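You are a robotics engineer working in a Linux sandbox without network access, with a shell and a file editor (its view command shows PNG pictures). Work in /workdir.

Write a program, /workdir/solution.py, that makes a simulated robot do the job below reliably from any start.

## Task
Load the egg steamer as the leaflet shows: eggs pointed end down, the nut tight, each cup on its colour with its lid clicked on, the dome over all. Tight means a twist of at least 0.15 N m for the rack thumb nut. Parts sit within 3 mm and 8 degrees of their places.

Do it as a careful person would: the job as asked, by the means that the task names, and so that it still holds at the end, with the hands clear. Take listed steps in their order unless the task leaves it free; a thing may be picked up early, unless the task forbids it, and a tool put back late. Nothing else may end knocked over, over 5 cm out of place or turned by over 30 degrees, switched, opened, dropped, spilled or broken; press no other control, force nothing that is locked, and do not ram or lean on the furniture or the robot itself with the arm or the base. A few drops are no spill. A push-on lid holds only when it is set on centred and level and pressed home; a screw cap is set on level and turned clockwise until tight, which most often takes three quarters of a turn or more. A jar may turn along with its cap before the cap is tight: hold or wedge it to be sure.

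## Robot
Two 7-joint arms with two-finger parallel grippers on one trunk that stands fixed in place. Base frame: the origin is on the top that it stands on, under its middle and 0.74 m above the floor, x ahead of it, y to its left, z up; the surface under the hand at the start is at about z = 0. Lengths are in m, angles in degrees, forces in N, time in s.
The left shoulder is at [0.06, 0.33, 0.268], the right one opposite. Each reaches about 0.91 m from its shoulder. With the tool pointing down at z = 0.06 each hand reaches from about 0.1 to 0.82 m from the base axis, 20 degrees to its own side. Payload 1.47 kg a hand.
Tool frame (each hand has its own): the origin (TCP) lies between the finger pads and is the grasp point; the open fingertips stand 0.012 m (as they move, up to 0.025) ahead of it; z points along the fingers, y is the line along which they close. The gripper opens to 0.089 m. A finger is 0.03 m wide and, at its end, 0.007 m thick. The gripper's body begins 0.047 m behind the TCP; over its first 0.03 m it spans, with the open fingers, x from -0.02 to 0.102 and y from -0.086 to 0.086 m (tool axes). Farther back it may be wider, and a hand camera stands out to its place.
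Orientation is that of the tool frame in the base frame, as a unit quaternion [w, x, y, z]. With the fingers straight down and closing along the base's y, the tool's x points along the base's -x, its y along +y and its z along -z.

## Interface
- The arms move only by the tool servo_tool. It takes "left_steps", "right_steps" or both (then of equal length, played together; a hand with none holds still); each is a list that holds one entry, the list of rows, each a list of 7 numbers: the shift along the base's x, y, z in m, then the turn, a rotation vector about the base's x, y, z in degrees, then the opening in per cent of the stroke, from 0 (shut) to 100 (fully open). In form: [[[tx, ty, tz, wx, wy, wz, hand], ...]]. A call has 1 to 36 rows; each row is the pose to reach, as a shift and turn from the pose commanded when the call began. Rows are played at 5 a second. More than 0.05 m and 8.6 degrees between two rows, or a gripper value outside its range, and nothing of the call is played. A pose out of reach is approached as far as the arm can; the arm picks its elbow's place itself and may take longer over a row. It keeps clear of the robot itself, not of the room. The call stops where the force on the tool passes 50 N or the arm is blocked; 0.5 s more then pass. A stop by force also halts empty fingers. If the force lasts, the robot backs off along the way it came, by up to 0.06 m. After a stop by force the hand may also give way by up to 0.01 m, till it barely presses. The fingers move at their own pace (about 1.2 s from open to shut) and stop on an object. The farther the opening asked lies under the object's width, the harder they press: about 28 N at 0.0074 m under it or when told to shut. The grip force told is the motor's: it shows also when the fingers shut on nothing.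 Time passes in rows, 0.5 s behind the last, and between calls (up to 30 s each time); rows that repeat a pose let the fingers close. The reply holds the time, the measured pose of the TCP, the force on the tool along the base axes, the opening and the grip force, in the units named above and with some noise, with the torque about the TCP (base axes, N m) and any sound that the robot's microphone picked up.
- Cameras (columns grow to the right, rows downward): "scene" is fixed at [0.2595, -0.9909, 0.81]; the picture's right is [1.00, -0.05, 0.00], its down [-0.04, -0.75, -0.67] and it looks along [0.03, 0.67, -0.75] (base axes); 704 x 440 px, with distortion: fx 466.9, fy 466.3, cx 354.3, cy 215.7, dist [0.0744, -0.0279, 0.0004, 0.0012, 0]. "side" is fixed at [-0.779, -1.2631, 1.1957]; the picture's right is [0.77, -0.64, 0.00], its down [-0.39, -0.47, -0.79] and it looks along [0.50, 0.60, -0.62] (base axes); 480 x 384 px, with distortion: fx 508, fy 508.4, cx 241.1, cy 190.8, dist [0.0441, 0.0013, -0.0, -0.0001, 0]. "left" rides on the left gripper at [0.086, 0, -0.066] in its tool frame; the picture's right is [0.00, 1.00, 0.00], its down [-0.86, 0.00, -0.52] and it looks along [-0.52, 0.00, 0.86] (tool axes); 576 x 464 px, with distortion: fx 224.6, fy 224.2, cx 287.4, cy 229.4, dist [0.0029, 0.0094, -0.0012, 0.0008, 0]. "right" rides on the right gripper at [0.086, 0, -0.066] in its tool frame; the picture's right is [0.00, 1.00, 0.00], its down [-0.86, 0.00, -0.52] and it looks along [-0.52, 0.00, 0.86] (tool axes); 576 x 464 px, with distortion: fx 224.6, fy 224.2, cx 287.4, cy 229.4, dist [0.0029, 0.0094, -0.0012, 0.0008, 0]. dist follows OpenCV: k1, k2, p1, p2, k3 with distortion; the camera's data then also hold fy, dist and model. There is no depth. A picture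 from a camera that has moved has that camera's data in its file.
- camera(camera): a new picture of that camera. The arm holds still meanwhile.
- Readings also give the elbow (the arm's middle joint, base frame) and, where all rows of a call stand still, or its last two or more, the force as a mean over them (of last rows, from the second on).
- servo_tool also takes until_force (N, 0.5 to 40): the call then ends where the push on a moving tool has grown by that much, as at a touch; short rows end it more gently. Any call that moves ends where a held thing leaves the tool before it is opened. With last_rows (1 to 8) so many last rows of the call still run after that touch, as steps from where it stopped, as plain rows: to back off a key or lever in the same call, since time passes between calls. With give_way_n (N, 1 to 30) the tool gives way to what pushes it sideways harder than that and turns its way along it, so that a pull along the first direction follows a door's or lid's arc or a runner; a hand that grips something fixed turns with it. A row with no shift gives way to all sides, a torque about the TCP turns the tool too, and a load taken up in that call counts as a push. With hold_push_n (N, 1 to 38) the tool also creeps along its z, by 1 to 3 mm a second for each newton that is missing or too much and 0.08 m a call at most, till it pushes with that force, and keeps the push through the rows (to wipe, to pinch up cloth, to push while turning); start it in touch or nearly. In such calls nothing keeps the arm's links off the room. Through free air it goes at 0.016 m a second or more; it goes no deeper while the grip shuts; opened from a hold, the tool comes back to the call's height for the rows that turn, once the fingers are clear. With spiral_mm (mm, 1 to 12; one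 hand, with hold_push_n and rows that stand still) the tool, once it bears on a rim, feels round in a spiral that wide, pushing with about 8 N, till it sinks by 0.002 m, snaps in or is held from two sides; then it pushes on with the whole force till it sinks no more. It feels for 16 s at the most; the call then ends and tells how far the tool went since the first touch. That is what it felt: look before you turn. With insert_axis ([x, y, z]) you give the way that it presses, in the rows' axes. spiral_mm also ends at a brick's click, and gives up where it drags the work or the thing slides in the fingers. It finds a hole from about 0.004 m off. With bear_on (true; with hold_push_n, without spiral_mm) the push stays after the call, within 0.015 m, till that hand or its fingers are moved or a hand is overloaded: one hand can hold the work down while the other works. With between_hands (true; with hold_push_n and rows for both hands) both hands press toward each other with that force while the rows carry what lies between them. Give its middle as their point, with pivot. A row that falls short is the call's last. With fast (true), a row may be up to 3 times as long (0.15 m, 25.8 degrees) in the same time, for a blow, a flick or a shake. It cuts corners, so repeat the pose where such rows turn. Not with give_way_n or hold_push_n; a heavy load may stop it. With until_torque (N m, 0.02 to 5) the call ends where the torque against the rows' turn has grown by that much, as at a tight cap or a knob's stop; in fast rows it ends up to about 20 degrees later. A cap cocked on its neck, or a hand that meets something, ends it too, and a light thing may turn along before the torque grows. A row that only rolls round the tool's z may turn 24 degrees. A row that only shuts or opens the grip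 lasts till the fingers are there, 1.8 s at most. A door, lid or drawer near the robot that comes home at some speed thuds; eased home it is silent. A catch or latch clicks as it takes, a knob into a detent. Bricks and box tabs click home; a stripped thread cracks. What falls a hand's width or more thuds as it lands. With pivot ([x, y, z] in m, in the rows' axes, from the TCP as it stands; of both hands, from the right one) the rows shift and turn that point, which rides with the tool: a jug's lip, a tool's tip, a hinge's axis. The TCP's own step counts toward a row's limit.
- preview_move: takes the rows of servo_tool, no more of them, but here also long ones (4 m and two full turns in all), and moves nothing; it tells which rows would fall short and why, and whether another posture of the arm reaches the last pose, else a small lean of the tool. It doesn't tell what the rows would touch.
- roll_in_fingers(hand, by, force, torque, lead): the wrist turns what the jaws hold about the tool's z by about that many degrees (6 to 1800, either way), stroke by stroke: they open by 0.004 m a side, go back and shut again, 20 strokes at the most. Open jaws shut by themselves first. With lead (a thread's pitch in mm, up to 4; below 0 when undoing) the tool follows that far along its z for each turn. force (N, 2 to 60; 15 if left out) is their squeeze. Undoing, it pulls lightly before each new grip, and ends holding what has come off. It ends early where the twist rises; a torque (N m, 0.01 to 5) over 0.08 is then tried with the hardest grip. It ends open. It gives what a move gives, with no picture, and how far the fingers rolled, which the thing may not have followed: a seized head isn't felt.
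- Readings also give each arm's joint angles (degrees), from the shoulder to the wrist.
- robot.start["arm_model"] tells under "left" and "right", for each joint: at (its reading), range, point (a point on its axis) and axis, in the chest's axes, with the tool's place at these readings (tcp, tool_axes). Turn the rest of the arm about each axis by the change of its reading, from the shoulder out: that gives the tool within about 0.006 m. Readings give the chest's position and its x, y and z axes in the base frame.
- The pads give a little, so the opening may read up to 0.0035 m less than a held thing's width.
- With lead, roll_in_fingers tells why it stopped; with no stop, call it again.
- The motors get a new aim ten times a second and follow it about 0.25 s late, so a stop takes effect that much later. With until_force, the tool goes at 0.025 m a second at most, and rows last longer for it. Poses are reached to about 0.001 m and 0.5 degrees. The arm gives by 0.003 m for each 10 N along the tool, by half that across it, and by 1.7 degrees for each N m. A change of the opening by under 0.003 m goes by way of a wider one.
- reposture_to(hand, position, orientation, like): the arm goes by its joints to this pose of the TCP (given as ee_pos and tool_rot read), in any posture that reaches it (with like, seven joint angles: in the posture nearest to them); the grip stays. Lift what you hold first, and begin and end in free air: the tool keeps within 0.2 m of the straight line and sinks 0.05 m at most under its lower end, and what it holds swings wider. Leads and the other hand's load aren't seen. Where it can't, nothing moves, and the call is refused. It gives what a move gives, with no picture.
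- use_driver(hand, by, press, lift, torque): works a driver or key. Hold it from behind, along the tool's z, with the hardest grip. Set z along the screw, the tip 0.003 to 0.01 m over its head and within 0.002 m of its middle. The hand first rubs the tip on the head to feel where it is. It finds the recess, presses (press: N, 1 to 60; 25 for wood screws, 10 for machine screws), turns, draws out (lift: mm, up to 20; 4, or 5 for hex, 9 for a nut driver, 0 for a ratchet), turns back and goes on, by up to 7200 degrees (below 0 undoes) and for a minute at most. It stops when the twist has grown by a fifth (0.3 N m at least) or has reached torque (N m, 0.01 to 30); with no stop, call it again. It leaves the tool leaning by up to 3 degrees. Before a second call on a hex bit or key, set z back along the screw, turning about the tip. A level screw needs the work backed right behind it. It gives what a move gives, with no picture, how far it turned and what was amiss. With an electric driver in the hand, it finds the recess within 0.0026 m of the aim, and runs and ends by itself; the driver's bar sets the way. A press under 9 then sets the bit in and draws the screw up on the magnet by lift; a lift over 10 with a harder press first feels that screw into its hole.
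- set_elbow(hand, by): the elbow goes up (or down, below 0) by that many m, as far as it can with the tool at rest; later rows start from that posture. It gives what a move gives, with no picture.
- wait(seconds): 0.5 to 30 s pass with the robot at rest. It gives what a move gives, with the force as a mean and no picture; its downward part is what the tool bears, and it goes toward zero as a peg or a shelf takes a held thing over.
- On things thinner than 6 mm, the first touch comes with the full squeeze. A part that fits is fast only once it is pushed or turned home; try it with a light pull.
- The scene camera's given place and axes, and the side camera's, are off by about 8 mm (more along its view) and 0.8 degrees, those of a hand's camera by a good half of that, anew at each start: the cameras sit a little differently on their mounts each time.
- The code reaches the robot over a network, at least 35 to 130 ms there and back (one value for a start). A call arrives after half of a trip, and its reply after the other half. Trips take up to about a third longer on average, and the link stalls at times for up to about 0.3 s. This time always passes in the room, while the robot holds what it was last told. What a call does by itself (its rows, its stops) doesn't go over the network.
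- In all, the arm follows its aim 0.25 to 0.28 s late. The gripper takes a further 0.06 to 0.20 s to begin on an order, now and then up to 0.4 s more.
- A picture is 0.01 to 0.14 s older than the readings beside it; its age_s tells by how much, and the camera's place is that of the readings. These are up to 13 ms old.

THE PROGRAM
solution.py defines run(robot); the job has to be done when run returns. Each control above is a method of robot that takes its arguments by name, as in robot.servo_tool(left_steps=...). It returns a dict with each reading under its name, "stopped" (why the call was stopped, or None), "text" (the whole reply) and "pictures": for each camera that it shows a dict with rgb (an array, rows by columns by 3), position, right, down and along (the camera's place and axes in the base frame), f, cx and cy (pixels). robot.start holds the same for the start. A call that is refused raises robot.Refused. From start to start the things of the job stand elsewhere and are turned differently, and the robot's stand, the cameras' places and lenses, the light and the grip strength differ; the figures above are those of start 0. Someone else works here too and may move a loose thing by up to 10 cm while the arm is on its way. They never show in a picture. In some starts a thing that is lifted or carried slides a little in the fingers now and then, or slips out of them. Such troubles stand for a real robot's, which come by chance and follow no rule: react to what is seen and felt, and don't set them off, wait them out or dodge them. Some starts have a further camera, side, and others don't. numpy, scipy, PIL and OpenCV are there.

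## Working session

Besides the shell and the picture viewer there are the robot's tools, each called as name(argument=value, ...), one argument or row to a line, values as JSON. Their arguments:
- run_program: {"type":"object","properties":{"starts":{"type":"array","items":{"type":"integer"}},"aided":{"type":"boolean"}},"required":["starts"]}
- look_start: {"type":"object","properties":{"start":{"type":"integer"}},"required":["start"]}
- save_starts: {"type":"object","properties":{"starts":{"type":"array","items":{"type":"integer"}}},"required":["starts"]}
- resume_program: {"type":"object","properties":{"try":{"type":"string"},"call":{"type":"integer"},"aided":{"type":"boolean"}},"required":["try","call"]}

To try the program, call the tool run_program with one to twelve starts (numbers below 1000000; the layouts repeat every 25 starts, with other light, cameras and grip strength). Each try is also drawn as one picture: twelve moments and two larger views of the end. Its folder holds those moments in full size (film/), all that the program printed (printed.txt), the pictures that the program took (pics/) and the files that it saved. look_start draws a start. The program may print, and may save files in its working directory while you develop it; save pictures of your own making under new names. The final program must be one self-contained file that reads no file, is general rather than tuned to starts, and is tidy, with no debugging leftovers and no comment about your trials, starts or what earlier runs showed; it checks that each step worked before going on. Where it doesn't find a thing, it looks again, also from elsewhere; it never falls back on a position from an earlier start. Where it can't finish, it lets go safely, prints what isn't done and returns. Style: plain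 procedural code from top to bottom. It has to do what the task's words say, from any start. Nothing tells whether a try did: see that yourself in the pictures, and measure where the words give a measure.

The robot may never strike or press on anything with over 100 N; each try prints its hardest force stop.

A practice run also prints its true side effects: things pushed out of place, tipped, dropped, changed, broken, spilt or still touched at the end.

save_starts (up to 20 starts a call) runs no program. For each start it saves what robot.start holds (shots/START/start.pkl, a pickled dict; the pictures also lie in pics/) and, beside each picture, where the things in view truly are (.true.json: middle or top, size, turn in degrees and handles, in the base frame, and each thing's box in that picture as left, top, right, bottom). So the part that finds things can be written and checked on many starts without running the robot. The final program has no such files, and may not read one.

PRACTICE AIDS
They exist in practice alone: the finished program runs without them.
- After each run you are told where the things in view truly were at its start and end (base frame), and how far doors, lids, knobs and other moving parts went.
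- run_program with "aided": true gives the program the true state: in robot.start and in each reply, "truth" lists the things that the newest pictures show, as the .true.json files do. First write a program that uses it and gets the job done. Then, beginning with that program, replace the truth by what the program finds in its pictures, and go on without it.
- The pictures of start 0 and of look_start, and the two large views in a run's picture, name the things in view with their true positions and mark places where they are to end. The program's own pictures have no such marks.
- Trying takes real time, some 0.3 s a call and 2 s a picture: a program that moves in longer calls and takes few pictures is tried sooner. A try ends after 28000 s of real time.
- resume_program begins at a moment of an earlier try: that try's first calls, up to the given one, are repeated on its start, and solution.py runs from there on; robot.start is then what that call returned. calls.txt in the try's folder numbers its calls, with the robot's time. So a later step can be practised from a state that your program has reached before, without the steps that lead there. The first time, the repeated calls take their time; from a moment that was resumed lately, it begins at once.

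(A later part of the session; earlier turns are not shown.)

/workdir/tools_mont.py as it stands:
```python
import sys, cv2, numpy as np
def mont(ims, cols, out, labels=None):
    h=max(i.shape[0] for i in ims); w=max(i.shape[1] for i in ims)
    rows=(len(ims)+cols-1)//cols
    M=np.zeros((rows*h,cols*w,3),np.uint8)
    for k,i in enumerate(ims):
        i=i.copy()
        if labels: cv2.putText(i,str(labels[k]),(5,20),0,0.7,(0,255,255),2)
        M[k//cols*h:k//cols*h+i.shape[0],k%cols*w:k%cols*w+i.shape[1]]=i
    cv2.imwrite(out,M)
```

View /workdir/tmp/m0.png

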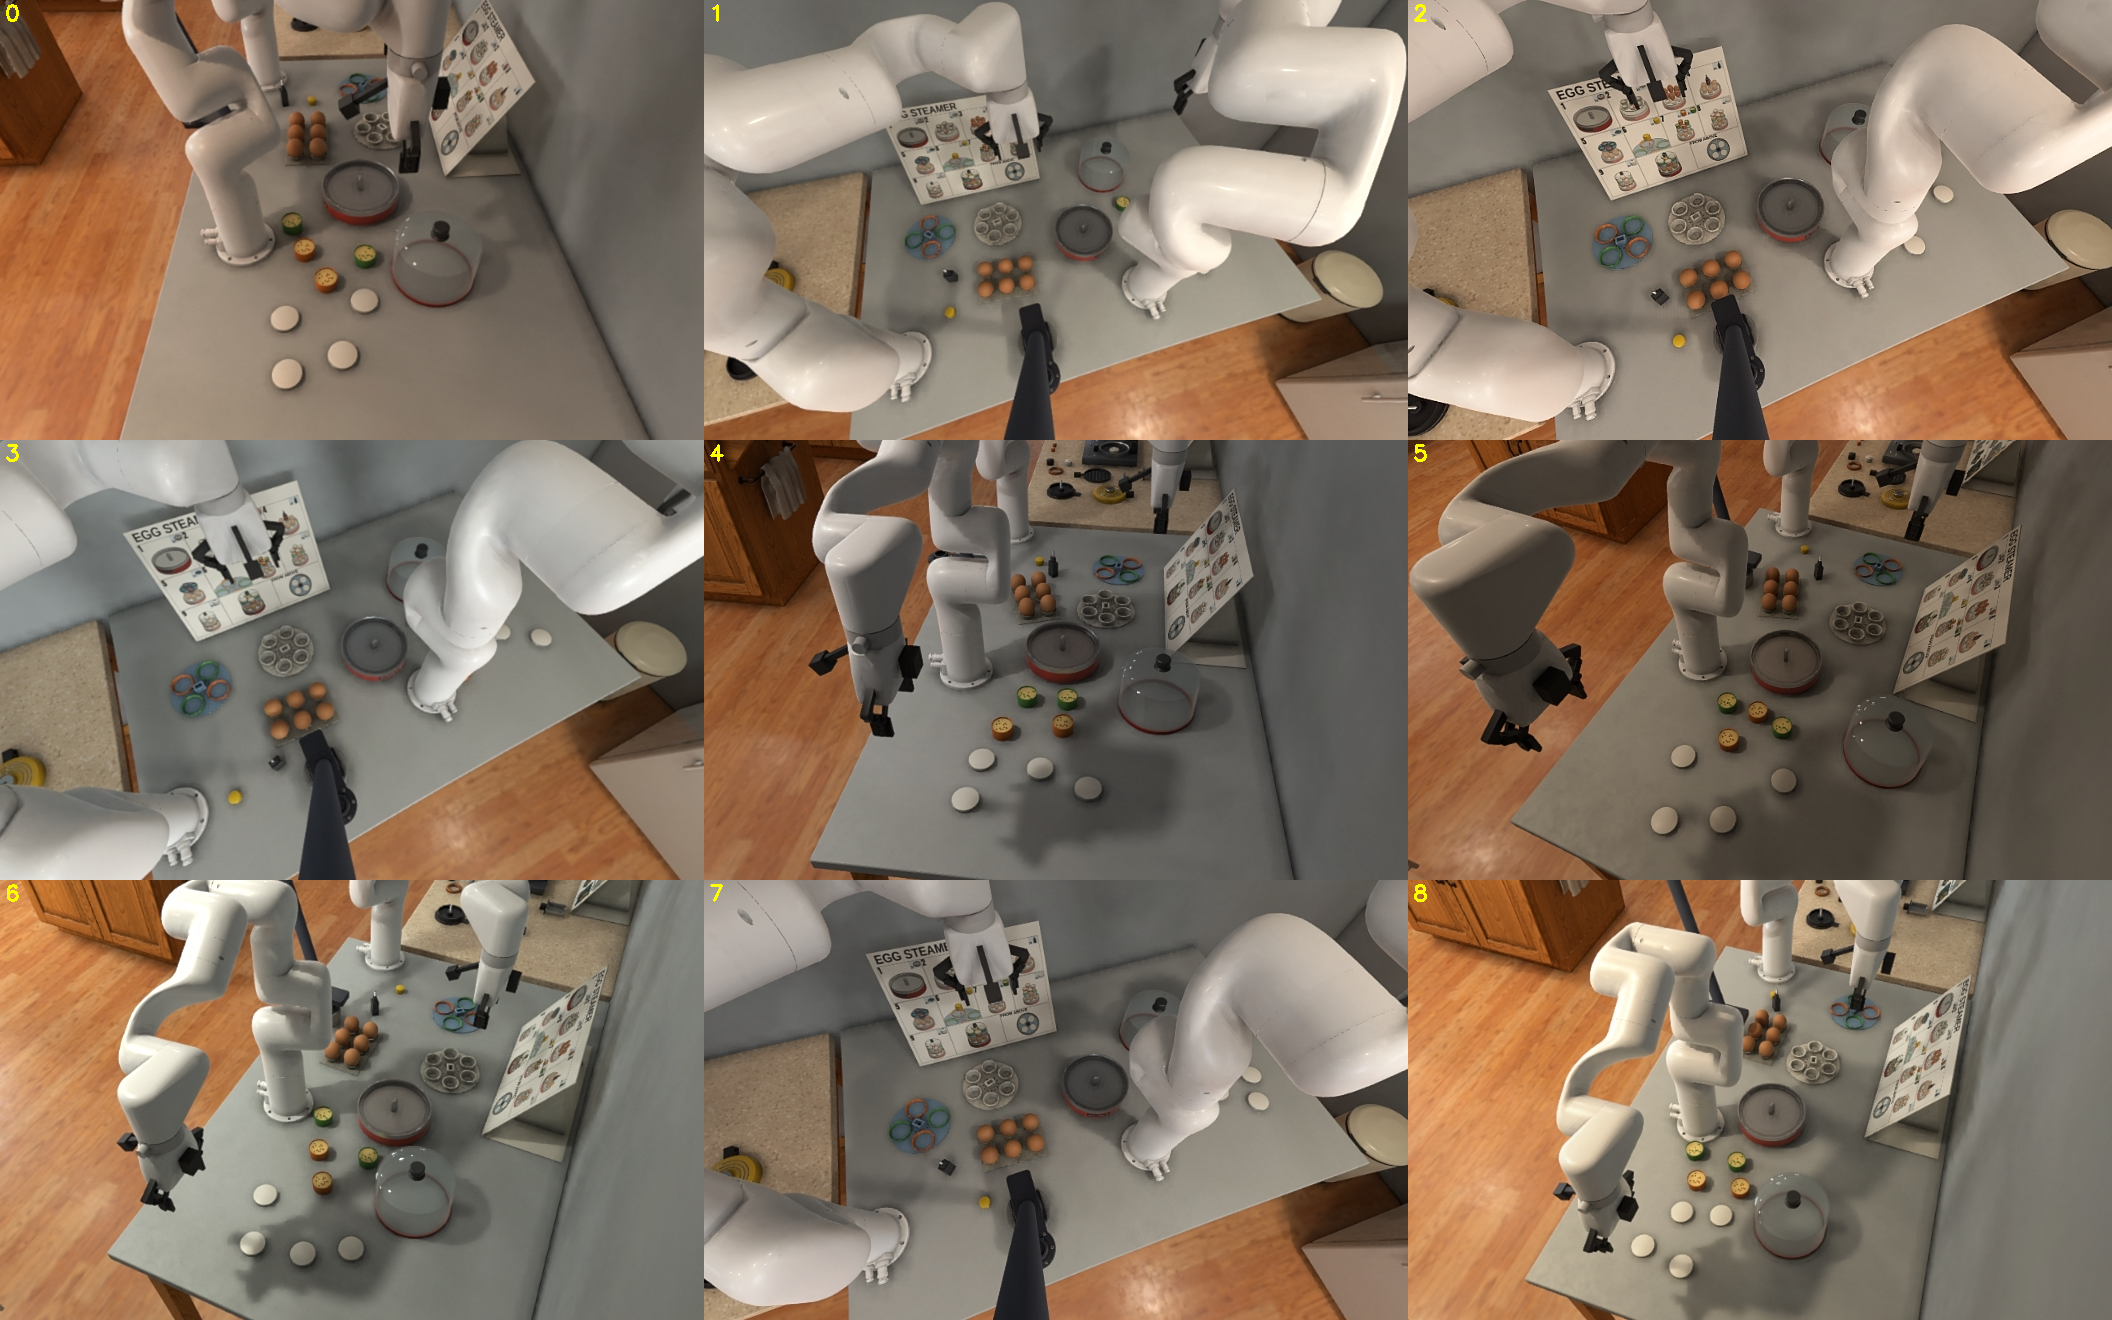

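View /workdir/tmp/m1.png

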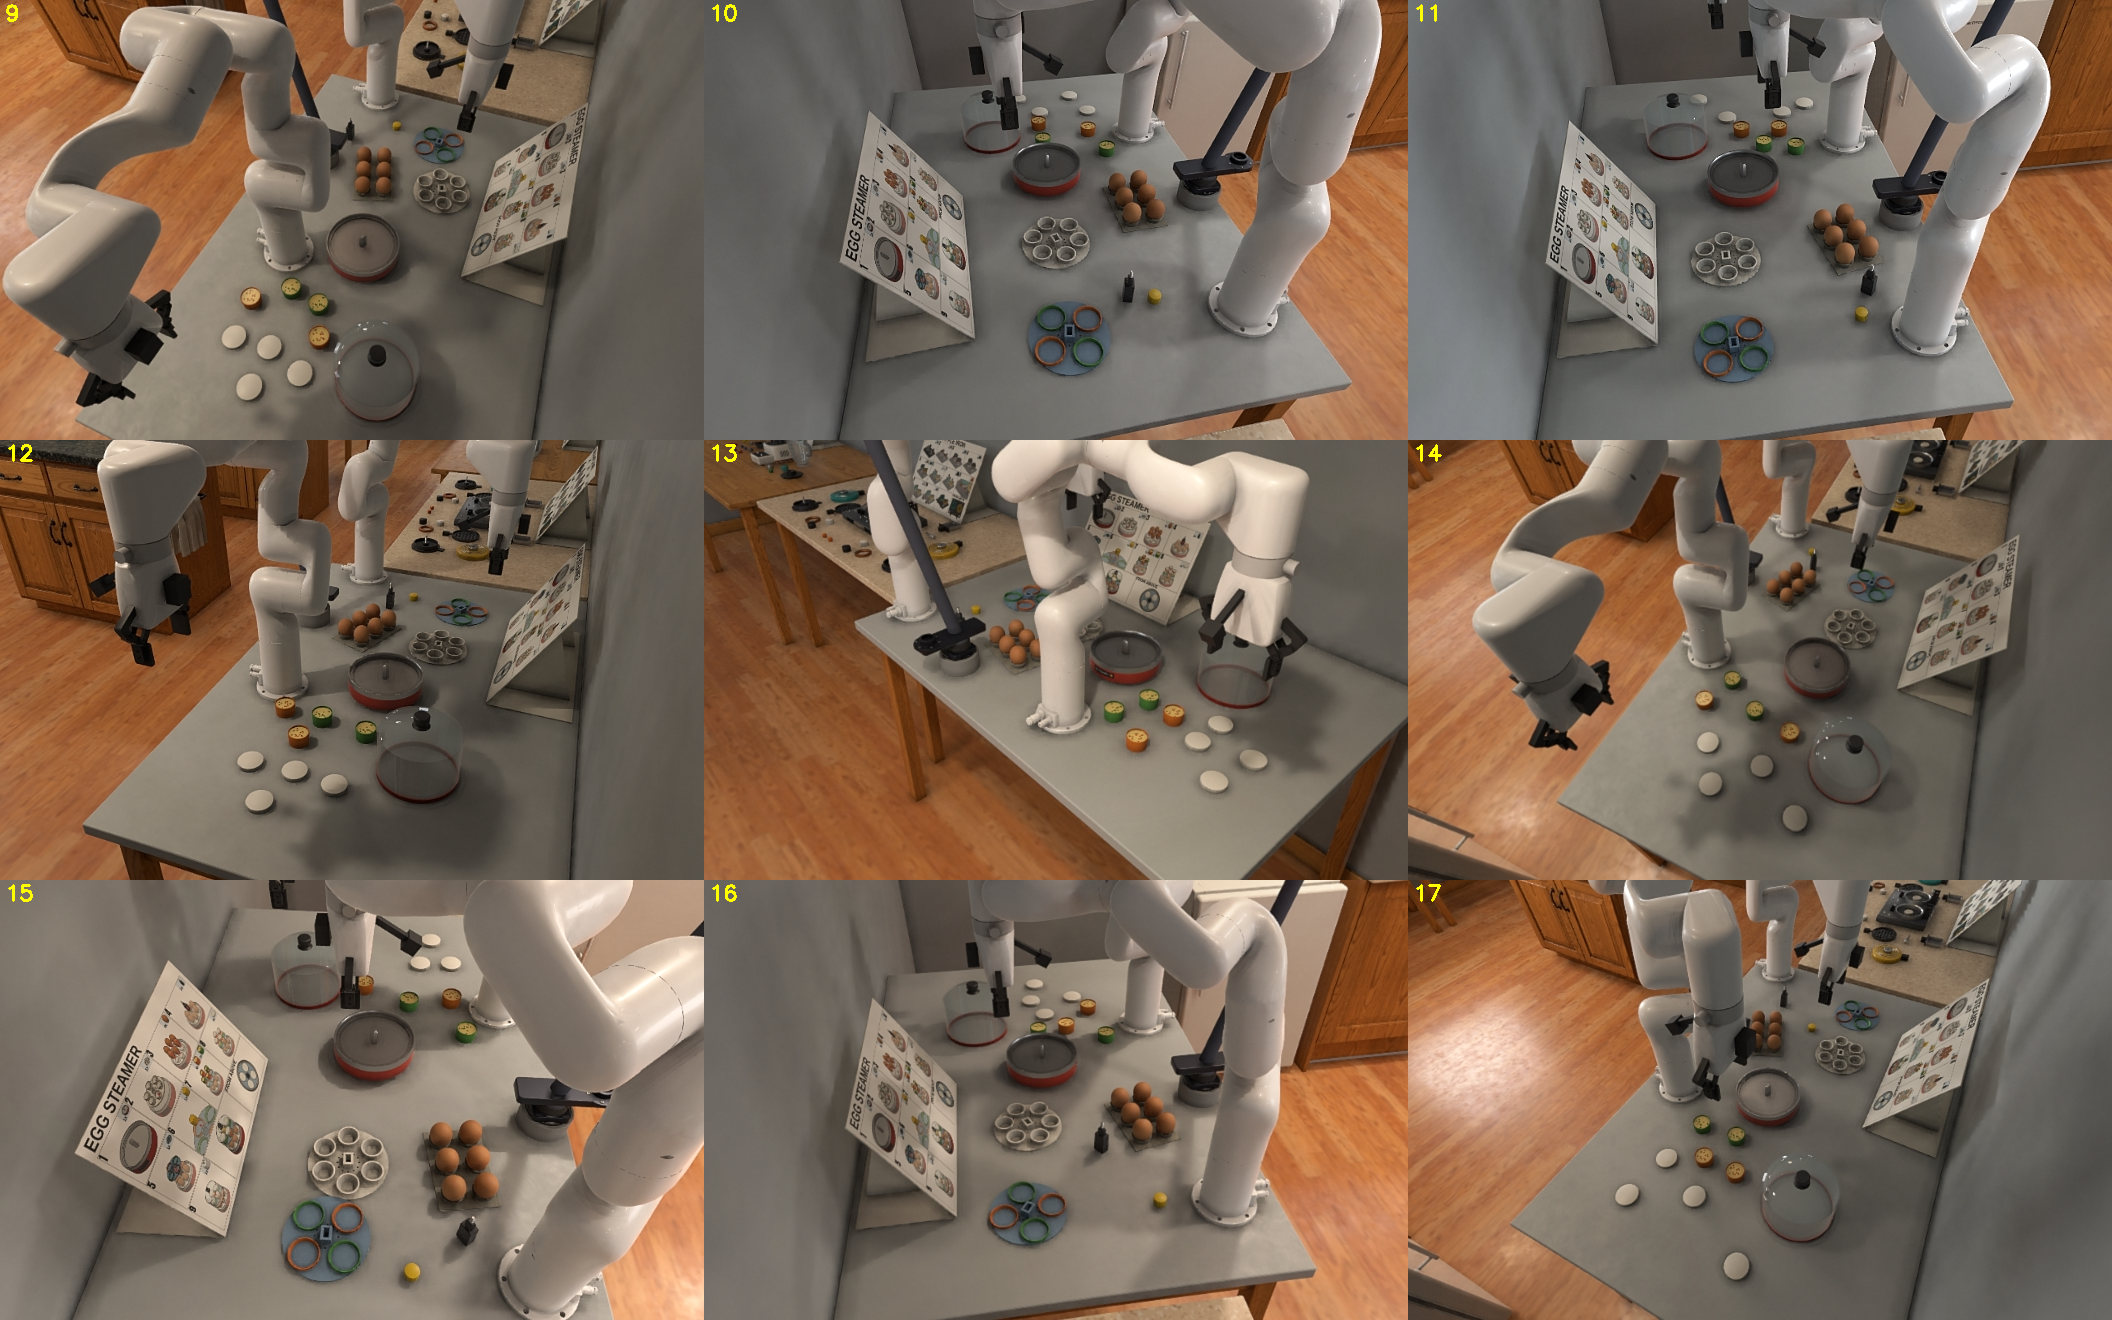

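```bash
cd /workdir; python3 - <<'E'
import json, pickle, numpy as np, collections
P=collections.defaultdict(list)
for s in range(25):
    d=pickle.load(open(f'shots/{s}/start.pkl','rb'))
    print(s, list(d['pictures']), d['left_ee_pos'], d['left_tool_rot'], d['right_ee_pos'], d['right_tool_rot'], d['chest position'], d['pictures']['scene']['position'], d['left_joint angles'], d['right_joint angles'], d['arm_model']['left']['point'][0], d['arm_model']['right']['point'][0])
    t=json.load(open(f'shots/{s}/pics/000_scene.true.json'))['things']
    for x in t: P[x['name']].append(x['centre']+x['size']+[x['yaw'],x['tilt']])
np.set_printoptions(precision=3,suppress=True,linewidth=150)
for k,v in P.items():
    v=np.array(v); print(k); print('  ',v.min(0)); print('  ',v.max(0))
E
```

```text
0 ['scene', 'right', 'left', 'side'] [0.3901, -0.033, 0.3169] [0.0, 0.0, 1.0, 0.0] [0.3793, -0.3931, 0.3126] [0.0, 0.0, 1.0, 0.0] [0.0, -0.0, 0.2682] [ 0.2595 -0.9909  0.81  ] [39.7, 2.2, 8.2, 99.7, -0.3, 78.1, -132.0] [-46.9, -34.6, 26.7, 130.4, 15.0, 81.5, 153.4] [0.06, 0.33, 0.0] [0.06, -0.33, 0.0]
1 ['scene', 'right', 'left', 'side'] [0.3862, -0.0648, 0.3175] [0.0, 0.0, 1.0, 0.0] [0.363, -0.5056, 0.3643] [0.0, 0.0, 1.0, 0.0] [-0.0002, -0.0001, 0.268] [-0.0888 -0.0214  0.7805] [45.1, 6.5, 5.8, 94.5, -0.7, 79.0, -129.1] [-56.8, -26.3, 20.1, 117.9, 8.8, 87.0, 140.9] [0.06, 0.33, 0.0] [0.06, -0.33, 0.0]
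2 ['scene', 'right', 'left', 'side'] [0.4623, -0.0205, 0.3229] [0.0, 0.0, 1.0, 0.0] [0.0683, -0.7303, 0.3228] [0.0, 0.0, 1.0, 0.0] [-0.0001, -0.0002, 0.2678] [-0.0969 -0.0251  0.7789] [32.2, 11.1, 10.1, 87.9, -2.0, 81.2, -137.6] [-87.7, -15.3, -1.0, 117.2, -0.3, 78.1, 91.4] [0.06, 0.33, 0.0] [0.06, -0.33, 0.0]
3 ['scene', 'right', 'left', 'side'] [0.39, -0.0364, 0.2932] [0.0, 0.0, 1.0, 0.0] [0.0684, -0.7305, 0.3588] [0.0, 0.0, 1.0, 0.0] [0.0001, 0.0002, 0.2679] [-0.1003 -0.0298  0.7777] [43.7, 2.7, 4.4, 103.0, -0.2, 74.3, -131.8] [-79.0, -15.0, -8.3, 110.9, -2.2, 84.0, 93.2] [0.06, 0.33, 0.0] [0.06, -0.33, 0.0]
4 ['scene', 'right', 'left', 'side'] [0.4918, -0.0173, 0.2737] [0.0, 0.0, 1.0, 0.0] [0.0684, -0.7306, 0.2984] [0.0, 0.0, 1.0, 0.0] [-0.0, 0.0001, 0.268] [ 0.3901 -1.3324  0.9786] [29.4, 15.4, 11.0, 90.3, -3.0, 74.6, -139.2] [-88.1, -15.2, -0.6, 121.1, -0.2, 74.1, 91.3] [0.06, 0.33, 0.0] [0.06, -0.33, 0.0]
5 ['scene', 'right', 'left', 'side'] [0.4624, -0.02, 0.3421] [0.0, 0.0, 1.0, 0.0] [0.0682, -0.7303, 0.341] [0.0, 0.0, 1.0, 0.0] [0.0001, -0.0001, 0.2679] [ 0.4831 -0.9282  0.9104] [26.1, 11.8, 17.3, 84.2, -3.5, 84.5, -136.6] [-86.7, -15.1, -1.8, 114.1, -0.5, 81.1, 91.6] [0.06, 0.33, 0.0] [0.06, -0.33, 0.0]
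6 ['scene', 'right', 'left', 'side'] [0.4599, -0.0516, 0.2344] [0.0, 0.0, 1.0, 0.0] [0.0683, -0.7306, 0.2155] [0.0, 0.0, 1.0, 0.0] [0.0001, -0.0002, 0.268] [ 0.6049 -1.1365  1.1635] [34.6, 15.9, 10.4, 96.0, -3.1, 68.4, -134.3] [-69.6, -13.0, -18.1, 132.1, -4.6, 60.3, 95.0] [0.06, 0.33, 0.0] [0.06, -0.33, 0.0]
7 ['scene', 'right', 'left', 'side'] [0.3879, -0.053, 0.318] [0.0, 0.0, 1.0, 0.0] [0.0682, -0.7303, 0.3236] [0.0, 0.0, 1.0, 0.0] [-0.0, -0.0, 0.2678] [-0.0966 -0.0214  0.778 ] [44.8, 4.9, 4.9, 96.4, -0.4, 78.8, -130.3] [-79.3, -15.5, -8.2, 117.1, -2.2, 78.3, 93.2] [0.06, 0.33, 0.0] [0.06, -0.33, 0.0]
8 ['scene', 'right', 'left', 'side'] [0.3888, -0.0477, 0.3331] [0.0, 0.0, 1.0, 0.0] [0.0684, -0.7306, 0.2158] [0.0, 0.0, 1.0, 0.0] [-0.0, 0.0, 0.2678] [ 0.4913 -1.0781  1.2648] [40.8, 4.4, 8.6, 94.6, -0.7, 81.1, -130.5] [-84.3, -12.4, -4.2, 132.1, -1.0, 60.2, 92.1] [0.06, 0.33, 0.0] [0.06, -0.33, 0.0]
9 ['scene', 'right', 'left', 'side'] [0.3904, -0.03, 0.3273] [0.0, 0.0, 1.0, 0.0] [0.0682, -0.7305, 0.2877] [0.0, 0.0, 1.0, 0.0] [0.0001, -0.0001, 0.268] [ 0.4519 -0.8263  0.9619] [43.3, 1.8, 4.2, 98.5, -0.1, 79.7, -132.4] [-79.8, -15.2, -8.0, 122.7, -2.2, 72.4, 93.1] [0.06, 0.33, 0.0] [0.06, -0.33, 0.0]
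10 ['scene', 'right', 'left', 'side'] [0.4629, -0.0019, 0.3032] [0.0, 0.0, 1.0, 0.0] [0.3875, -0.443, 0.3109] [0.0, 0.0, 1.0, 0.0] [0.0, -0.0003, 0.2678] [0.5165 0.7504 0.7274] [30.5, 8.5, 9.8, 94.3, -1.5, 77.2, -139.4] [-60.2, -31.6, 31.8, 127.5, 16.3, 80.5, 144.9] [0.06, 0.33, 0.0] [0.06, -0.33, 0.0]
11 ['scene', 'right', 'left', 'side'] [0.3191, -0.0301, 0.3644] [0.0, 0.0, 1.0, 0.0] [0.386, -0.5117, 0.3075] [0.0, 0.0, 1.0, 0.0] [0.0, -0.0002, 0.2679] [0.4794 1.0046 0.9786] [35.6, -6.7, 17.3, 101.6, 2.0, 84.8, -127.4] [-63.0, -23.9, 28.0, 124.2, 11.2, 77.4, 140.4] [0.06, 0.33, 0.0] [0.06, -0.33, 0.0]
12 ['scene', 'right', 'left', 'side'] [0.4995, -0.0032, 0.2651] [0.0, 0.0, 1.0, 0.0] [0.0683, -0.7304, 0.3646] [0.0, 0.0, 1.0, 0.0] [0.0, 0.0001, 0.2681] [ 0.6074 -1.3854  0.8617] [20.1, 15.5, 19.8, 92.3, -5.4, 73.2, -139.2] [-86.6, -14.7, -1.9, 109.8, -0.5, 84.9, 91.6] [0.06, 0.33, 0.0] [0.06, -0.33, 0.0]
13 ['scene', 'right', 'left', 'side'] [0.3888, -0.0468, 0.3326] [0.0, 0.0, 1.0, 0.0] [0.0683, -0.7306, 0.359] [0.0, 0.0, 1.0, 0.0] [-0.0, 0.0001, 0.2681] [-0.6265 -1.1082  0.8612] [44.3, 4.2, 4.8, 94.8, -0.3, 81.0, -130.8] [-79.3, -15.0, -8.0, 110.8, -2.1, 84.0, 93.1] [0.06, 0.33, 0.0] [0.06, -0.33, 0.0]
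14 ['scene', 'right', 'left', 'side'] [0.3864, -0.0635, 0.2794] [0.0, 0.0, 1.0, 0.0] [0.0684, -0.7305, 0.2875] [0.0, 0.0, 1.0, 0.0] [0.0001, -0.0, 0.268] [ 0.4859 -0.8988  0.9146] [44.5, 6.5, 6.2, 100.7, -0.7, 72.9, -129.1] [-79.8, -15.2, -8.0, 122.7, -2.2, 72.4, 93.1] [0.06, 0.33, 0.0] [0.06, -0.33, 0.0]
15 ['scene', 'right', 'left', 'side'] [0.3886, -0.0477, 0.2998] [0.0, 0.0, 1.0, 0.0] [0.5498, -0.3303, 0.2997] [0.0, 0.001, 1.0, 0.0] [-0.0001, 0.0, 0.268] [0.3351 0.6288 0.8397] [39.3, 4.2, 10.1, 100.2, -0.8, 75.6, -130.4] [105.2, -39.4, -80.9, 100.3, -38.9, 87.7, -151.2] [0.06, 0.33, 0.0] [0.06, -0.33, 0.0]
16 ['scene', 'right', 'left', 'side'] [0.4628, -0.0026, 0.3125] [0.0, 0.0, 1.0, 0.0] [0.428, -0.4976, 0.3615] [0.0, 0.0, 1.0, 0.0] [0.0, 0.0001, 0.268] [0.489  1.0658 0.9382] [24.8, 8.9, 16.2, 92.7, -2.5, 78.8, -138.7] [-72.6, -19.2, 39.5, 109.4, 12.1, 85.8, 144.4] [0.06, 0.33, 0.0] [0.06, -0.33, 0.0]
17 ['scene', 'right', 'left', 'side'] [0.3871, -0.0596, 0.2832] [0.0, 0.0, 1.0, 0.0] [0.3327, -0.4865, 0.3488] [0.0, 0.0, 1.0, 0.0] [-0.0, 0.0001, 0.2679] [ 0.611  -0.8818  0.8865] [44.3, 5.9, 6.0, 100.8, -0.6, 73.3, -129.5] [-52.5, -33.3, 16.1, 125.9, 8.8, 86.4, 140.5] [0.06, 0.33, 0.0] [0.06, -0.33, 0.0]
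18 ['scene', 'right', 'left', 'side'] [0.4588, -0.0612, 0.2595] [0.0, 0.0, 1.0, 0.0] [0.0682, -0.7304, 0.2695] [0.0, 0.0, 1.0, 0.0] [0.0001, 0.0001, 0.268] [-0.0918 -0.026   0.7835] [37.7, 16.4, 8.0, 91.1, -2.4, 72.7, -134.0] [-88.6, -14.6, -0.2, 125.3, -0.1, 69.3, 91.2] [0.06, 0.33, 0.0] [0.06, -0.33, 0.0]
19 ['scene', 'right', 'left', 'side'] [0.5023, -0.028, 0.3046] [0.0, 0.0, 1.0, 0.0] [0.0684, -0.7305, 0.3182] [0.0, 0.0, 1.0, 0.0] [0.0, -0.0, 0.268] [ 0.4925 -1.0511  0.7324] [30.1, 18.8, 11.1, 80.7, -3.6, 80.9, -138.8] [-88.1, -15.3, -0.6, 118.0, -0.2, 77.3, 91.3] [0.06, 0.33, 0.0] [0.06, -0.33, 0.0]
20 ['scene', 'right', 'left', 'side'] [0.4563, -0.0764, 0.2598] [0.0, 0.0, 1.0, 0.0] [0.0683, -0.7304, 0.2851] [0.0, 0.0, 1.0, 0.0] [0.0, 0.0, 0.268] [ 0.6508 -1.0064  0.7627] [33.9, 18.7, 14.3, 88.4, -4.7, 73.6, -131.2] [-87.7, -15.0, -1.0, 123.1, -0.3, 71.9, 91.4] [0.06, 0.33, 0.0] [0.06, -0.33, 0.0]
21 ['scene', 'right', 'left', 'side'] [0.4619, -0.0299, 0.2801] [0.0, 0.0, 1.0, 0.0] [0.1964, -0.7066, 0.2567] [0.0, 0.0, 1.0, 0.0] [0.0001, -0.0, 0.2681] [ 0.4235 -0.8789  0.9743] [35.3, 12.2, 7.4, 93.4, -1.6, 74.6, -137.0] [-69.0, -14.3, -0.9, 127.0, -0.2, 67.2, 110.2] [0.06, 0.33, 0.0] [0.06, -0.33, 0.0]
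22 ['scene', 'right', 'left', 'side'] [0.4597, -0.0522, 0.2553] [0.0, 0.0, 1.0, 0.0] [0.0686, -0.7304, 0.2686] [0.0, 0.0, 1.0, 0.0] [-0.0, -0.0001, 0.2679] [-0.0933 -0.0253  0.7819] [32.1, 15.6, 13.4, 93.2, -3.8, 71.7, -133.8] [-88.6, -14.6, -0.2, 125.4, -0.1, 69.2, 91.2] [0.06, 0.33, 0.0] [0.06, -0.33, 0.0]
23 ['scene', 'right', 'left', 'side'] [0.3889, -0.0457, 0.2787] [0.0, 0.0, 1.0, 0.0] [0.0682, -0.7304, 0.3152] [0.0, 0.0, 1.0, 0.0] [0.0001, -0.0, 0.268] [ 0.552  -0.9728  0.8213] [43.4, 4.2, 5.6, 103.6, -0.4, 72.2, -130.9] [-79.6, -15.5, -8.0, 118.4, -2.2, 76.9, 93.2] [0.06, 0.33, 0.0] [0.06, -0.33, 0.0]
24 ['scene', 'right', 'left', 'side'] [0.4621, -0.0254, 0.2977] [0.0, 0.0, 1.0, 0.0] [0.4336, -0.33, 0.2974] [0.0, 0.0, 1.0, 0.0] [-0.0001, -0.0001, 0.2681] [0.5247 0.6072 0.9019] [33.8, 11.5, 8.7, 91.4, -1.8, 77.2, -137.3] [57.6, -31.8, -45.6, 124.8, -22.5, 79.5, -159.1] [0.06, 0.33, 0.0] [0.06, -0.33, 0.0]
egg steamer base
   [   0.228   -0.285    0.039    0.18     0.18     0.078 -108.       0.   ]
   [  0.369  -0.133   0.039   0.18    0.18    0.078 -65.      0.   ]
egg rack
   [  0.288  -0.07    0.01    0.156   0.156   0.02  -93.      0.   ]
   [  0.451   0.15    0.01    0.156   0.156   0.02  -55.      0.   ]
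brown egg
   [   0.091   -0.16     0.032    0.043    0.043    0.057 -113.       0.   ]
   [  0.244   0.209   0.032   0.043   0.043   0.057 -67.      0.   ]
tier post
   [   0.04     0.082    0.041    0.026    0.019    0.082 -112.       0.   ]
   [  0.272   0.294   0.041   0.026   0.019   0.082 -43.      0.   ]
cup rack
   [   0.304    0.143    0.01     0.154    0.154    0.02  -142.       0.   ]
   [  0.449   0.362   0.01    0.154   0.154   0.02  -81.      0.   ]
green egg bite cup
   [   0.072   -0.468    0.015    0.046    0.046    0.03  -128.       0.   ]
   [  0.365  -0.235   0.015   0.046   0.046   0.03  -54.      0.   ]
orange egg bite cup
   [   0.046   -0.522    0.015    0.046    0.046    0.03  -125.       0.   ]
   [  0.384  -0.251   0.015   0.046   0.046   0.03  -61.      0.   ]
steamer dome
   [   0.373   -0.54     0.075    0.168    0.168    0.149 -127.       0.   ]
   [  0.554  -0.29    0.075   0.168   0.168   0.149 -68.      0.   ]
rack thumb nut
   [   0.043    0.086    0.009    0.026    0.026    0.018 -128.       0.   ]
   [  0.314   0.369   0.009   0.026   0.026   0.018 -55.      0.   ]
```

```bash
cd /workdir; cat > lib_move.py <<'E'
import numpy as np, cv2, pickle, time
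from scipy.spatial.transform import Rotation as Rot

def quat_R(q):
    return Rot.from_quat([q[1], q[2], q[3], q[0]]).as_matrix()
def Rz(d): return Rot.from_euler('z', d, degrees=True).as_matrix()
def Ry(d): return Rot.from_euler('y', d, degrees=True).as_matrix()
def Rx(d): return Rot.from_euler('x', d, degrees=True).as_matrix()
DOWN = np.diag([-1., 1., -1.])
def ori(yaw=0, pitch=0):
    # pitch>0: fingers lean forward (away from the camera side)
    return Rz(yaw) @ Ry(-pitch) @ DOWN
ST = {}
def init(robot):
    ST['robot'] = robot; ST['last'] = robot.start
    for h in ('left', 'right'):
        ST[h] = dict(p=np.array(robot.start[h + '_ee_pos']), R=quat_R(robot.start[h + '_tool_rot']), g=min(100, robot.start[h+'_opening']/0.089*100))
def go(h, p=None, R=None, g=None, step=0.04, turn=7.5, hold=0, **kw):
    s = ST[h]; robot = ST['robot']
    p = s['p'] if p is None else np.array(p, float); R = s['R'] if R is None else R; g = s['g'] if g is None else g
    d = p - s['p']; w = Rot.from_matrix(R @ s['R'].T).as_rotvec(degrees=True)
    n = int(max(1, np.ceil(np.linalg.norm(d) / step), np.ceil(np.linalg.norm(w) / turn)))
    if n + hold > 36:
        go(h, s['p'] + d / 2, Rot.from_rotvec(w / 2, degrees=True).as_matrix() @ s['R'], g, step, turn, **kw)
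        return go(h, p, R, g, step, turn, hold, **kw)
    rows = [[*(d * k / n), *(w * k / n), g] for k in list(range(1, n + 1)) + [n] * hold]
    rows = [[float(x) for x in r] for r in rows]
    r = robot.servo_tool(**{h + '_steps': [rows]}, **kw)
    ST['last'] = r
    s['p'], s['R'], s['g'] = p, R, g
    mp = np.array(r[h + '_ee_pos'])
    if r['stopped'] or np.linalg.norm(mp - p) > 0.004:
        print('SHORT', h, p, mp, r['stopped']); s['p'] = mp; s['R'] = quat_R(r[h + '_tool_rot'])
    return r
def snap(h, name):
    r = ST['robot'].camera(camera=h)
    pickle.dump(r, open(name + '.pkl', 'wb'))
    cv2.imwrite(name + '.png', r['pictures'][h]['rgb'][..., ::-1])
    return r
E
cat lib_move.py > solution.py; cat >> solution.py <<'E'
def run(robot):
    init(robot)
    r = go('left', [0.40, 0.03, 0.30], ori(0, 20)); print(r['text']); print(r.keys(), r['pictures'].keys())
    r = snap('left', 'a0'); print(r['text'])
    go('left', [0.40, 0.03, 0.25], ori(0, 50)); snap('left', 'a1')
    go('left', [0.45, 0.03, 0.22], ori(0, 50)); snap('left', 'a2')
    go('left', [0.47, 0.12, 0.25], ori(0, 50)); snap('left', 'a3')
    go('left', [0.47, -0.05, 0.25], ori(0, 50)); snap('left', 'a4')
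    go('left', [0.44, 0.12, 0.16], ori(0, 50)); snap('left', 'a5')
    go('left', [0.44, -0.02, 0.16], ori(0, 50)); snap('left', 'a6')
    go('left', [0.40, 0.05, 0.2], ori(0, 0))
    go('left', [0.398, 0.052, 0.07], ori(0, 0)); snap('left', 'b0')
    go('left', [0.398, 0.052, 0.035], ori(0, 0)); snap('left', 'b1')
    go('left', [0.398, 0.052, 0.1], ori(0, 0))
    go('left', [0.36, 0.268, 0.07], ori(0, 0)); snap('left', 'b2')
    go('left', [0.36, 0.268, 0.035], ori(0, 0)); snap('left', 'b3')
    go('left', [0.36, 0.268, 0.2], ori(0, 0))
    r = go('left', [0.22, 0.15, 0.15], ori(0, 0)); snap('left', 'b4'); print(r['text'])
    r = go('left', [0.20, 0.02, 0.12], ori(0, 0)); snap('left', 'b5'); print(r['text'])
    go('left', [0.3, 0.1, 0.3], ori(0, 0))
    r = go('right', [0.32, -0.21, 0.2], ori(0, 0)); snap('right', 'c0'); print(r['text'])
    r = go('right', [0.32, -0.21, 0.11], ori(0, 0)); snap('right', 'c1')
    go('right', [0.32, -0.21, 0.25], ori(0, 0))
    r = go('right', [0.30, -0.5, 0.2], ori(0, 0)); snap('right', 'c2'); print(r['text'])
    r = go('right', [0.236, -0.449, 0.07], ori(0, 0)); snap('right', 'c3'); print(r['text'])
    r = go('right', [0.236, -0.6, 0.07], ori(0, 0)); snap('right', 'c4'); print(r['text'])
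    go('right', [0.236, -0.6, 0.25], ori(0, 0))
    r = go('right', [0.457, -0.43, 0.2], ori(0, 0)); snap('right', 'c5'); print(r['text'])
E
```

```text
(no output)
```

run_program(
  starts=[0],
  aided=true,
)

```text
start 0: the program ran to its end; ended at 44 s after 44 calls; force stops 0; side effects: none; picture: runs/003_start0/film.png
truly, at the start (base frame, m): egg steamer base middle [0.32, -0.209, 0.039], turned -80.0 degrees; egg rack middle [0.398, 0.052, 0.01], turned -58.0 degrees; brown egg middle [0.164, 0.069, 0.032], turned -91.0 degrees; brown egg middle [0.163, 0.011, 0.032], turned -91.0 degrees; brown egg middle [0.163, -0.047, 0.032], turned -91.0 degrees; brown egg middle [0.222, 0.068, 0.032], turned -91.0 degrees; brown egg middle [0.221, 0.01, 0.032], turned -91.0 degrees; brown egg middle [0.221, -0.048, 0.032], turned -91.0 degrees; tier post middle [0.123, 0.2, 0.041], turned -76.0 degrees; cup rack middle [0.36, 0.268, 0.01], turned -119.0 degrees; green egg bite cup middle [0.161, -0.291, 0.015], turned -113.0 degrees; orange egg bite cup middle [0.19, -0.368, 0.015], turned -117.0 degrees; green egg bite cup middle [0.319, -0.392, 0.015], turned -81.0 degrees; orange egg bite cup middle [0.236, -0.449, 0.015], turned -91.0 degrees; steamer dome middle [0.457, -0.43, 0.075], turned -88.0 degrees; rack thumb nut middle [0.203, 0.199, 0.009], turned -102.0 degrees
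truly, at the end (base frame, m): egg steamer base middle [0.32, -0.209, 0.039], turned -80.0 degrees; egg rack middle [0.398, 0.052, 0.01], turned -58.0 degrees; brown egg middle [0.164, 0.069, 0.032], turned -91.0 degrees; brown egg middle [0.163, 0.011, 0.032], turned -91.0 degrees; brown egg middle [0.163, -0.047, 0.032], turned -91.0 degrees; brown egg middle [0.222, 0.068, 0.032], turned -91.0 degrees; brown egg middle [0.221, 0.01, 0.032], turned -91.0 degrees; brown egg middle [0.221, -0.048, 0.032], turned -91.0 degrees; tier post middle [0.123, 0.2, 0.041], turned -76.0 degrees; cup rack middle [0.36, 0.268, 0.01], turned -119.0 degrees; green egg bite cup middle [0.161, -0.291, 0.015], turned -113.0 degrees; orange egg bite cup middle [0.19, -0.368, 0.015], turned -117.0 degrees; green egg bite cup middle [0.319, -0.392, 0.015], turned -81.0 degrees; orange egg bite cup middle [0.236, -0.449, 0.015], turned -91.0 degrees; steamer dome middle [0.457, -0.43, 0.075], turned -88.0 degrees; rack thumb nut middle [0.203, 0.199, 0.009], turned -102.0 degrees
122, -0.1973, 0.5285]
right joints allow a turn about the tool's z of: [100.0, -360.0]
chest position: [0.0, -0.0, 0.2682]
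chest axes: [[1.0, 0.0, 0.0], [0.0, 1.0, 0.0], [0.0, 0.0, 1.0]]
clock: 37.1
left_ee_pos: [0.2991, 0.1004, 0.3017]
left_tool_rot: [0.001, -0.001, 1.0, 0.0]
left_ft_force: [-0.2, 0.0, 0.3]
left_moment: [0.03, -0.02, -0.01]
left_opening: 0.0887
left_gripper_force: 0.2
left_joint angles: [17.7, -31.3, 20.4, 131.7, 10.6, 78.1, -146.7]
left_elbow: [-0.0518, 0.3446, 0.5445]
right_ee_pos: [0.2354, -0.4484, 0.0715]
right_tool_rot: [0.0, 0.0, 1.0, -0.001]
right_ft_force: [-1.2, -0.7, 0.3]
right_moment: [0.01, 0.01, -0.01]
right_opening: 0.0889
right_gripper_force: 0.0
right_joint angles: [-52.5, -42.3, 27.5, 178.0, 26.5, 44.0, 128.8]
right_elbow: [-0.0207, -0.1857, 0.5149]
right joints allow a turn about the tool's z of: [20.0, -360.0]
chest position: [0.0, -0.0, 0.2682]
chest axes: [[1.0, 0.0, 0.0], [0.0, 1.0, 0.0], [0.0, 0.0, 1.0]]
clock: 38.7
left_ee_pos: [0.2991, 0.1004, 0.3017]
left_tool_rot: [0.001, -0.001, 1.0, 0.0]
left_ft_force: [-0.7, -0.1, 0.7]
left_moment: [-0.01, -0.03, 0.04]
left_opening: 0.0887
left_gripper_force: 0.0
left_joint angles: [17.7, -31.4, 20.4, 131.8, 10.7, 78.1, -146.7]
left_elbow: [-0.0518, 0.3446, 0.5445]
right_ee_pos: [0.2342, -0.6015, 0.0717]
right_tool_rot: [0.0, 0.0, 1.0, 0.002]
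right_ft_force: [0.6, -0.6, 0.3]
right_moment: [0.0, -0.01, -0.01]
right_opening: 0.0889
right_gripper_force: 0.1
right_joint angles: [-76.6, -11.2, 20.4, 157.9, 7.4, 33.0, 117.2]
right_elbow: [0.0748, -0.3176, 0.5665]
right joints allow a turn about the tool's z of: [60.0, -300.0]
chest position: [0.0, -0.0, 0.2682]
chest axes: [[1.0, -0.0001, 0.0], [0.0001, 1.0, 0.0], [0.0, 0.0, 1.0]]
clock: 43.5
left_ee_pos: [0.2991, 0.1003, 0.3017]
left_tool_rot: [0.001, -0.001, 1.0, 0.0]
left_ft_force: [0.4, -0.2, -0.8]
left_moment: [0.0, 0.0, 0.01]
left_opening: 0.0887
left_gripper_force: 0.1
left_joint angles: [17.8, -31.3, 20.4, 131.7, 10.6, 78.1, -146.7]
left_elbow: [-0.0518, 0.3446, 0.5445]
right_ee_pos: [0.4583, -0.4305, 0.1999]
right_tool_rot: [0.0, 0.0, 1.0, 0.0]
right_ft_force: [0.2, -0.8, 0.5]
right_moment: [-0.02, -0.01, 0.03]
right_opening: 0.0889
right_gripper_force: 0.1
right_joint angles: [-67.9, -15.1, 50.8, 131.5, 13.6, 58.8, 154.9]
right_elbow: [0.0829, -0.2728, 0.5588]
right joints allow a turn about the tool's z of: [50.0, -340.0]
chest position: [0.0, -0.0, 0.2682]
chest axes: [[1.0, 0.0, 0.0], [0.0, 1.0, 0.0], [0.0, 0.0, 1.0]]
```

```bash
cd /workdir; ls -R runs/003_start0 | head -100; head -60 runs/003_start0/printed.txt; cat runs/003_start0/calls.txt | cut -c1-200 | head -20
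```

```text
runs/003_start0:
a0.pkl
a0.png
a1.pkl
a1.png
a2.pkl
a2.png
a3.pkl
a3.png
a4.pkl
a4.png
a5.pkl
a5.png
a6.pkl
a6.png
b0.pkl
b0.png
b1.pkl
b1.png
b2.pkl
b2.png
b3.pkl
b3.png
b4.pkl
b4.png
b5.pkl
b5.png
c0.pkl
c0.png
c1.pkl
c1.png
c2.pkl
c2.png
c3.pkl
c3.png
c4.pkl
c4.png
c5.pkl
c5.png
calls.txt
film
film.png
pics
printed.txt
solution.py

runs/003_start0/film:
00_0s.png
01_6s.png
02_6s.png
03_11s.png
04_17s.png
05_23s.png
06_23s.png
07_28s.png
08_36s.png
09_44s.png
10_44s.png
11_44s.png

runs/003_start0/pics:
000_left.json
000_left.png
000_right.json
000_right.png
000_scene.json
000_scene.png
000_side.json
000_side.png
002_left.json
002_left.png
004_left.json
004_left.png
006_left.json
006_left.png
009_left.json
009_left.png
011_left.json
011_left.png
013_left.json
013_left.png
016_left.json
016_left.png
019_left.json
019_left.png
021_left.json
021_left.png
025_left.json
025_left.png
027_left.json
027_left.png
031_left.json
031_left.png
033_left.json
033_left.png
037_right.json
037_right.png
039_right.json
039_right.png
043_right.json
clock: 1.3
left_ee_pos: [0.3999, 0.0299, 0.3002]
left_tool_rot: [0.174, 0.001, 0.985, 0.001]
left_ft_force: [-0.3, 1.2, -0.5]
left_moment: [-0.02, 0.0, 0.02]
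left_opening: 0.0887
left_gripper_force: 0.0
left_joint angles: [38.1, -15.7, 8.7, 126.0, -14.7, 56.5, -126.5]
left_elbow: [0.0309, 0.3403, 0.5638]
right_ee_pos: [0.3793, -0.3931, 0.3125]
right_tool_rot: [0.0, 0.0, 1.0, 0.0]
right_ft_force: [-1.4, 0.3, -0.5]
right_moment: [0.0, 0.0, 0.01]
right_opening: 0.0889
right_gripper_force: 0.0
right_joint angles: [-46.9, -34.6, 26.7, 130.4, 15.0, 81.6, 153.4]
right_elbow: [-0.0119, -0.22, 0.5347]
left joints allow a turn about the tool's z of: [50.0, -350.0]
chest position: [0.0, -0.0, 0.2682]
chest axes: [[1.0, 0.0, 0.0], [0.0, 1.0, 0.0], [0.0, 0.0, 1.0]]
dict_keys(['stopped', 'text', 'clock', 'left_ee_pos', 'left_tool_rot', 'left_ft_force', 'left_moment', 'left_opening', 'left_gripper_force', 'left_joint angles', 'left_elbow', 'right_ee_pos', 'right_tool_rot', 'right_ft_force', 'right_moment', 'right_opening', 'right_gripper_force', 'right_joint angles', 'right_elbow', "left joints allow a turn about the tool's z of", 'chest position', 'chest axes', 'truth', 'pictures']) dict_keys([])
taken
clock: 23.1
left_ee_pos: [0.2197, 0.1499, 0.15]
left_tool_rot: [0.003, -0.001, 1.0, 0.002]
left_ft_force: [0.6, -0.1, 0.2]
left_moment: [0.0, 0.05, -0.01]
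left_opening: 0.0887
left_gripper_force: 0.1
left_joint angles: [26.2, -47.1, 23.4, 165.9, 19.2, 60.2, -147.0]
left_elbow: [-0.1096, 0.3906, 0.5025]
right_ee_pos: [0.3793, -0.3931, 0.3125]
right_tool_rot: [0.0, 0.0, 1.0, 0.0]
right_ft_force: [-0.7, 0.3, -0.2]
right_moment: [0.01, 0.02, -0.01]
right_opening: 0.0889
right_gripper_force: 0.0
right_joint angles: [-46.9, -34.6, 26.7, 130.4, 15.0, 81.6, 153.4]
right_elbow: [-0.01, -0.2186, 0.5347]
left joints allow a turn about the tool's z of: [110.0, -360.0]
chest position: [0.0, -0.0, 0.2682]
chest axes: [[1.0, 0.0, 0.0], [0.0, 1.0, 0.0], [0.0, 0.0, 1.0]]
clock: 25.5
left_ee_pos: [0.2017, 0.0194, 0.1212]
left_tool_rot: [0.001, -0.001, 1.0, 0.0]
left_ft_force: [0.9, 0.0, -0.9]
left_moment: [0.01, -0.01, 0.0]
left_opening: 0.0887
left_gripper_force: 0.0
left_joint angles: [23.8, -20.2, 42.5, 151.4, 19.0, 45.3, -129.0]
left_elbow: [-0.0108, 0.327, 0.5559]
right_ee_pos: [0.3793, -0.3931, 0.3125]
right_tool_rot: [0.0, 0.0, 1.0, 0.0]
right_ft_force: [-0.2, -0.8, 0.9]
right_moment: [0.02, 0.02, -0.03]
right_opening: 0.0889
right_gripper_force: 0.1
right_joint angles: [-46.9, -34.6, 26.7, 130.4, 15.0, 81.5, 153.4]
right_elbow: [-0.01, -0.2186, 0.5347]
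left joints allow a turn about the tool's z of: [50.0, -340.0]
1 1.3 s servo_tool
2 1.4 s camera
3 3.1 s servo_tool
4 3.2 s camera
5 4.2 s servo_tool
6 4.4 s camera
7 5.6 s servo_tool
8 5.7 s camera
9 7.4 s servo_tool
10 7.5 s camera
11 9.4 s servo_tool
12 9.6 s camera
13 11.0 s servo_tool
14 11.1 s camera
15 13.2 s servo_tool
16 14.7 s servo_tool
17 14.8 s camera
18 15.6 s servo_tool
19 15.7 s camera
20 16.8 s servo_tool
```

View /workdir/runs/003_start0/film.png

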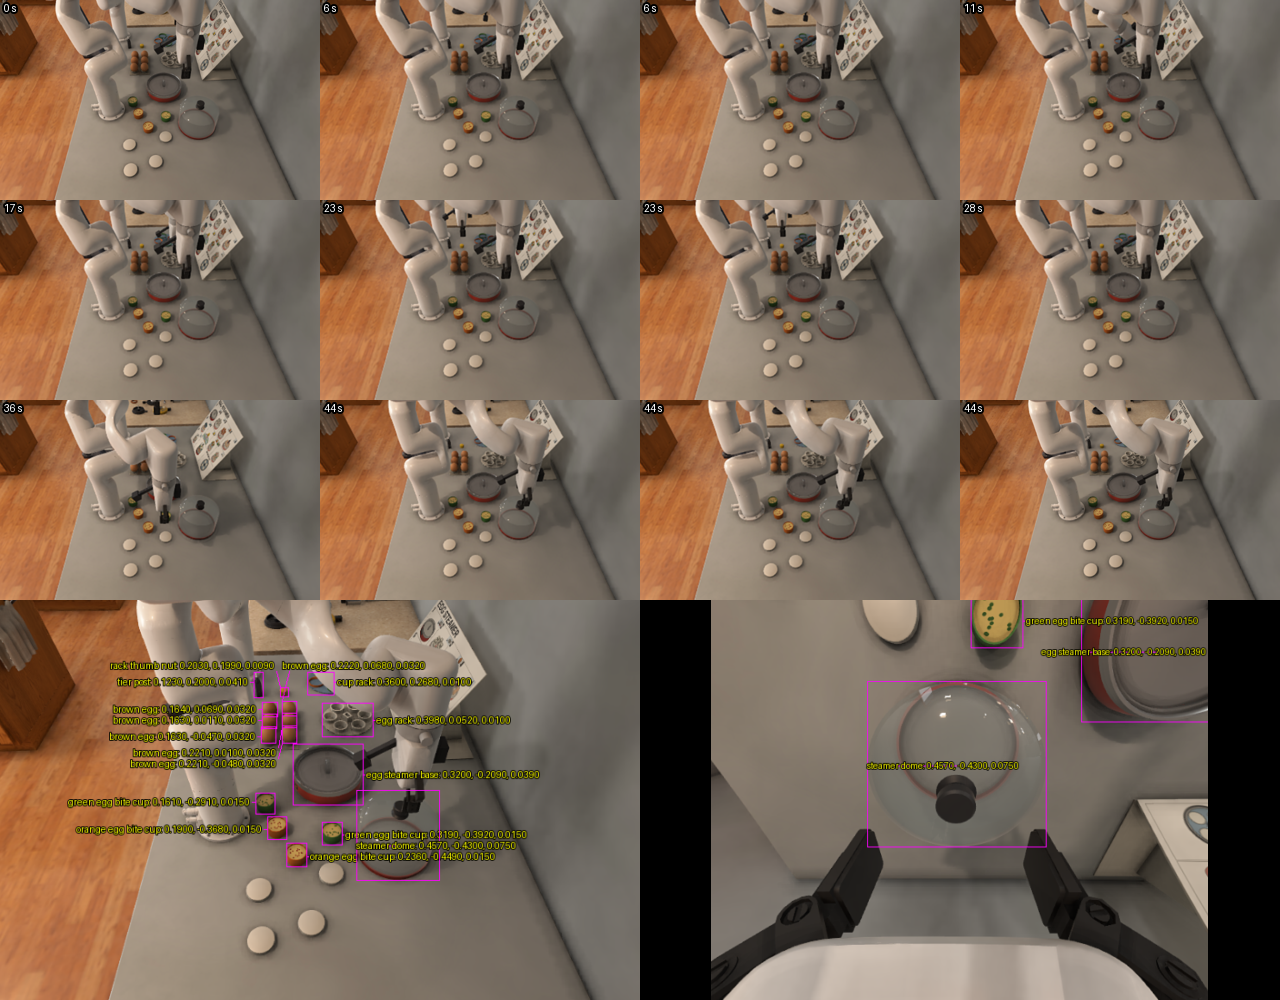

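```bash
cd /workdir; python3 - <<'E'
import cv2
from tools_mont import mont
ims=[cv2.imread(f'runs/003_start0/a{s}.png')[::-1,::-1].copy() for s in range(7)]
mont(ims,3,'tmp/m0.png',range(7))
E
```

```text
(no output)
```

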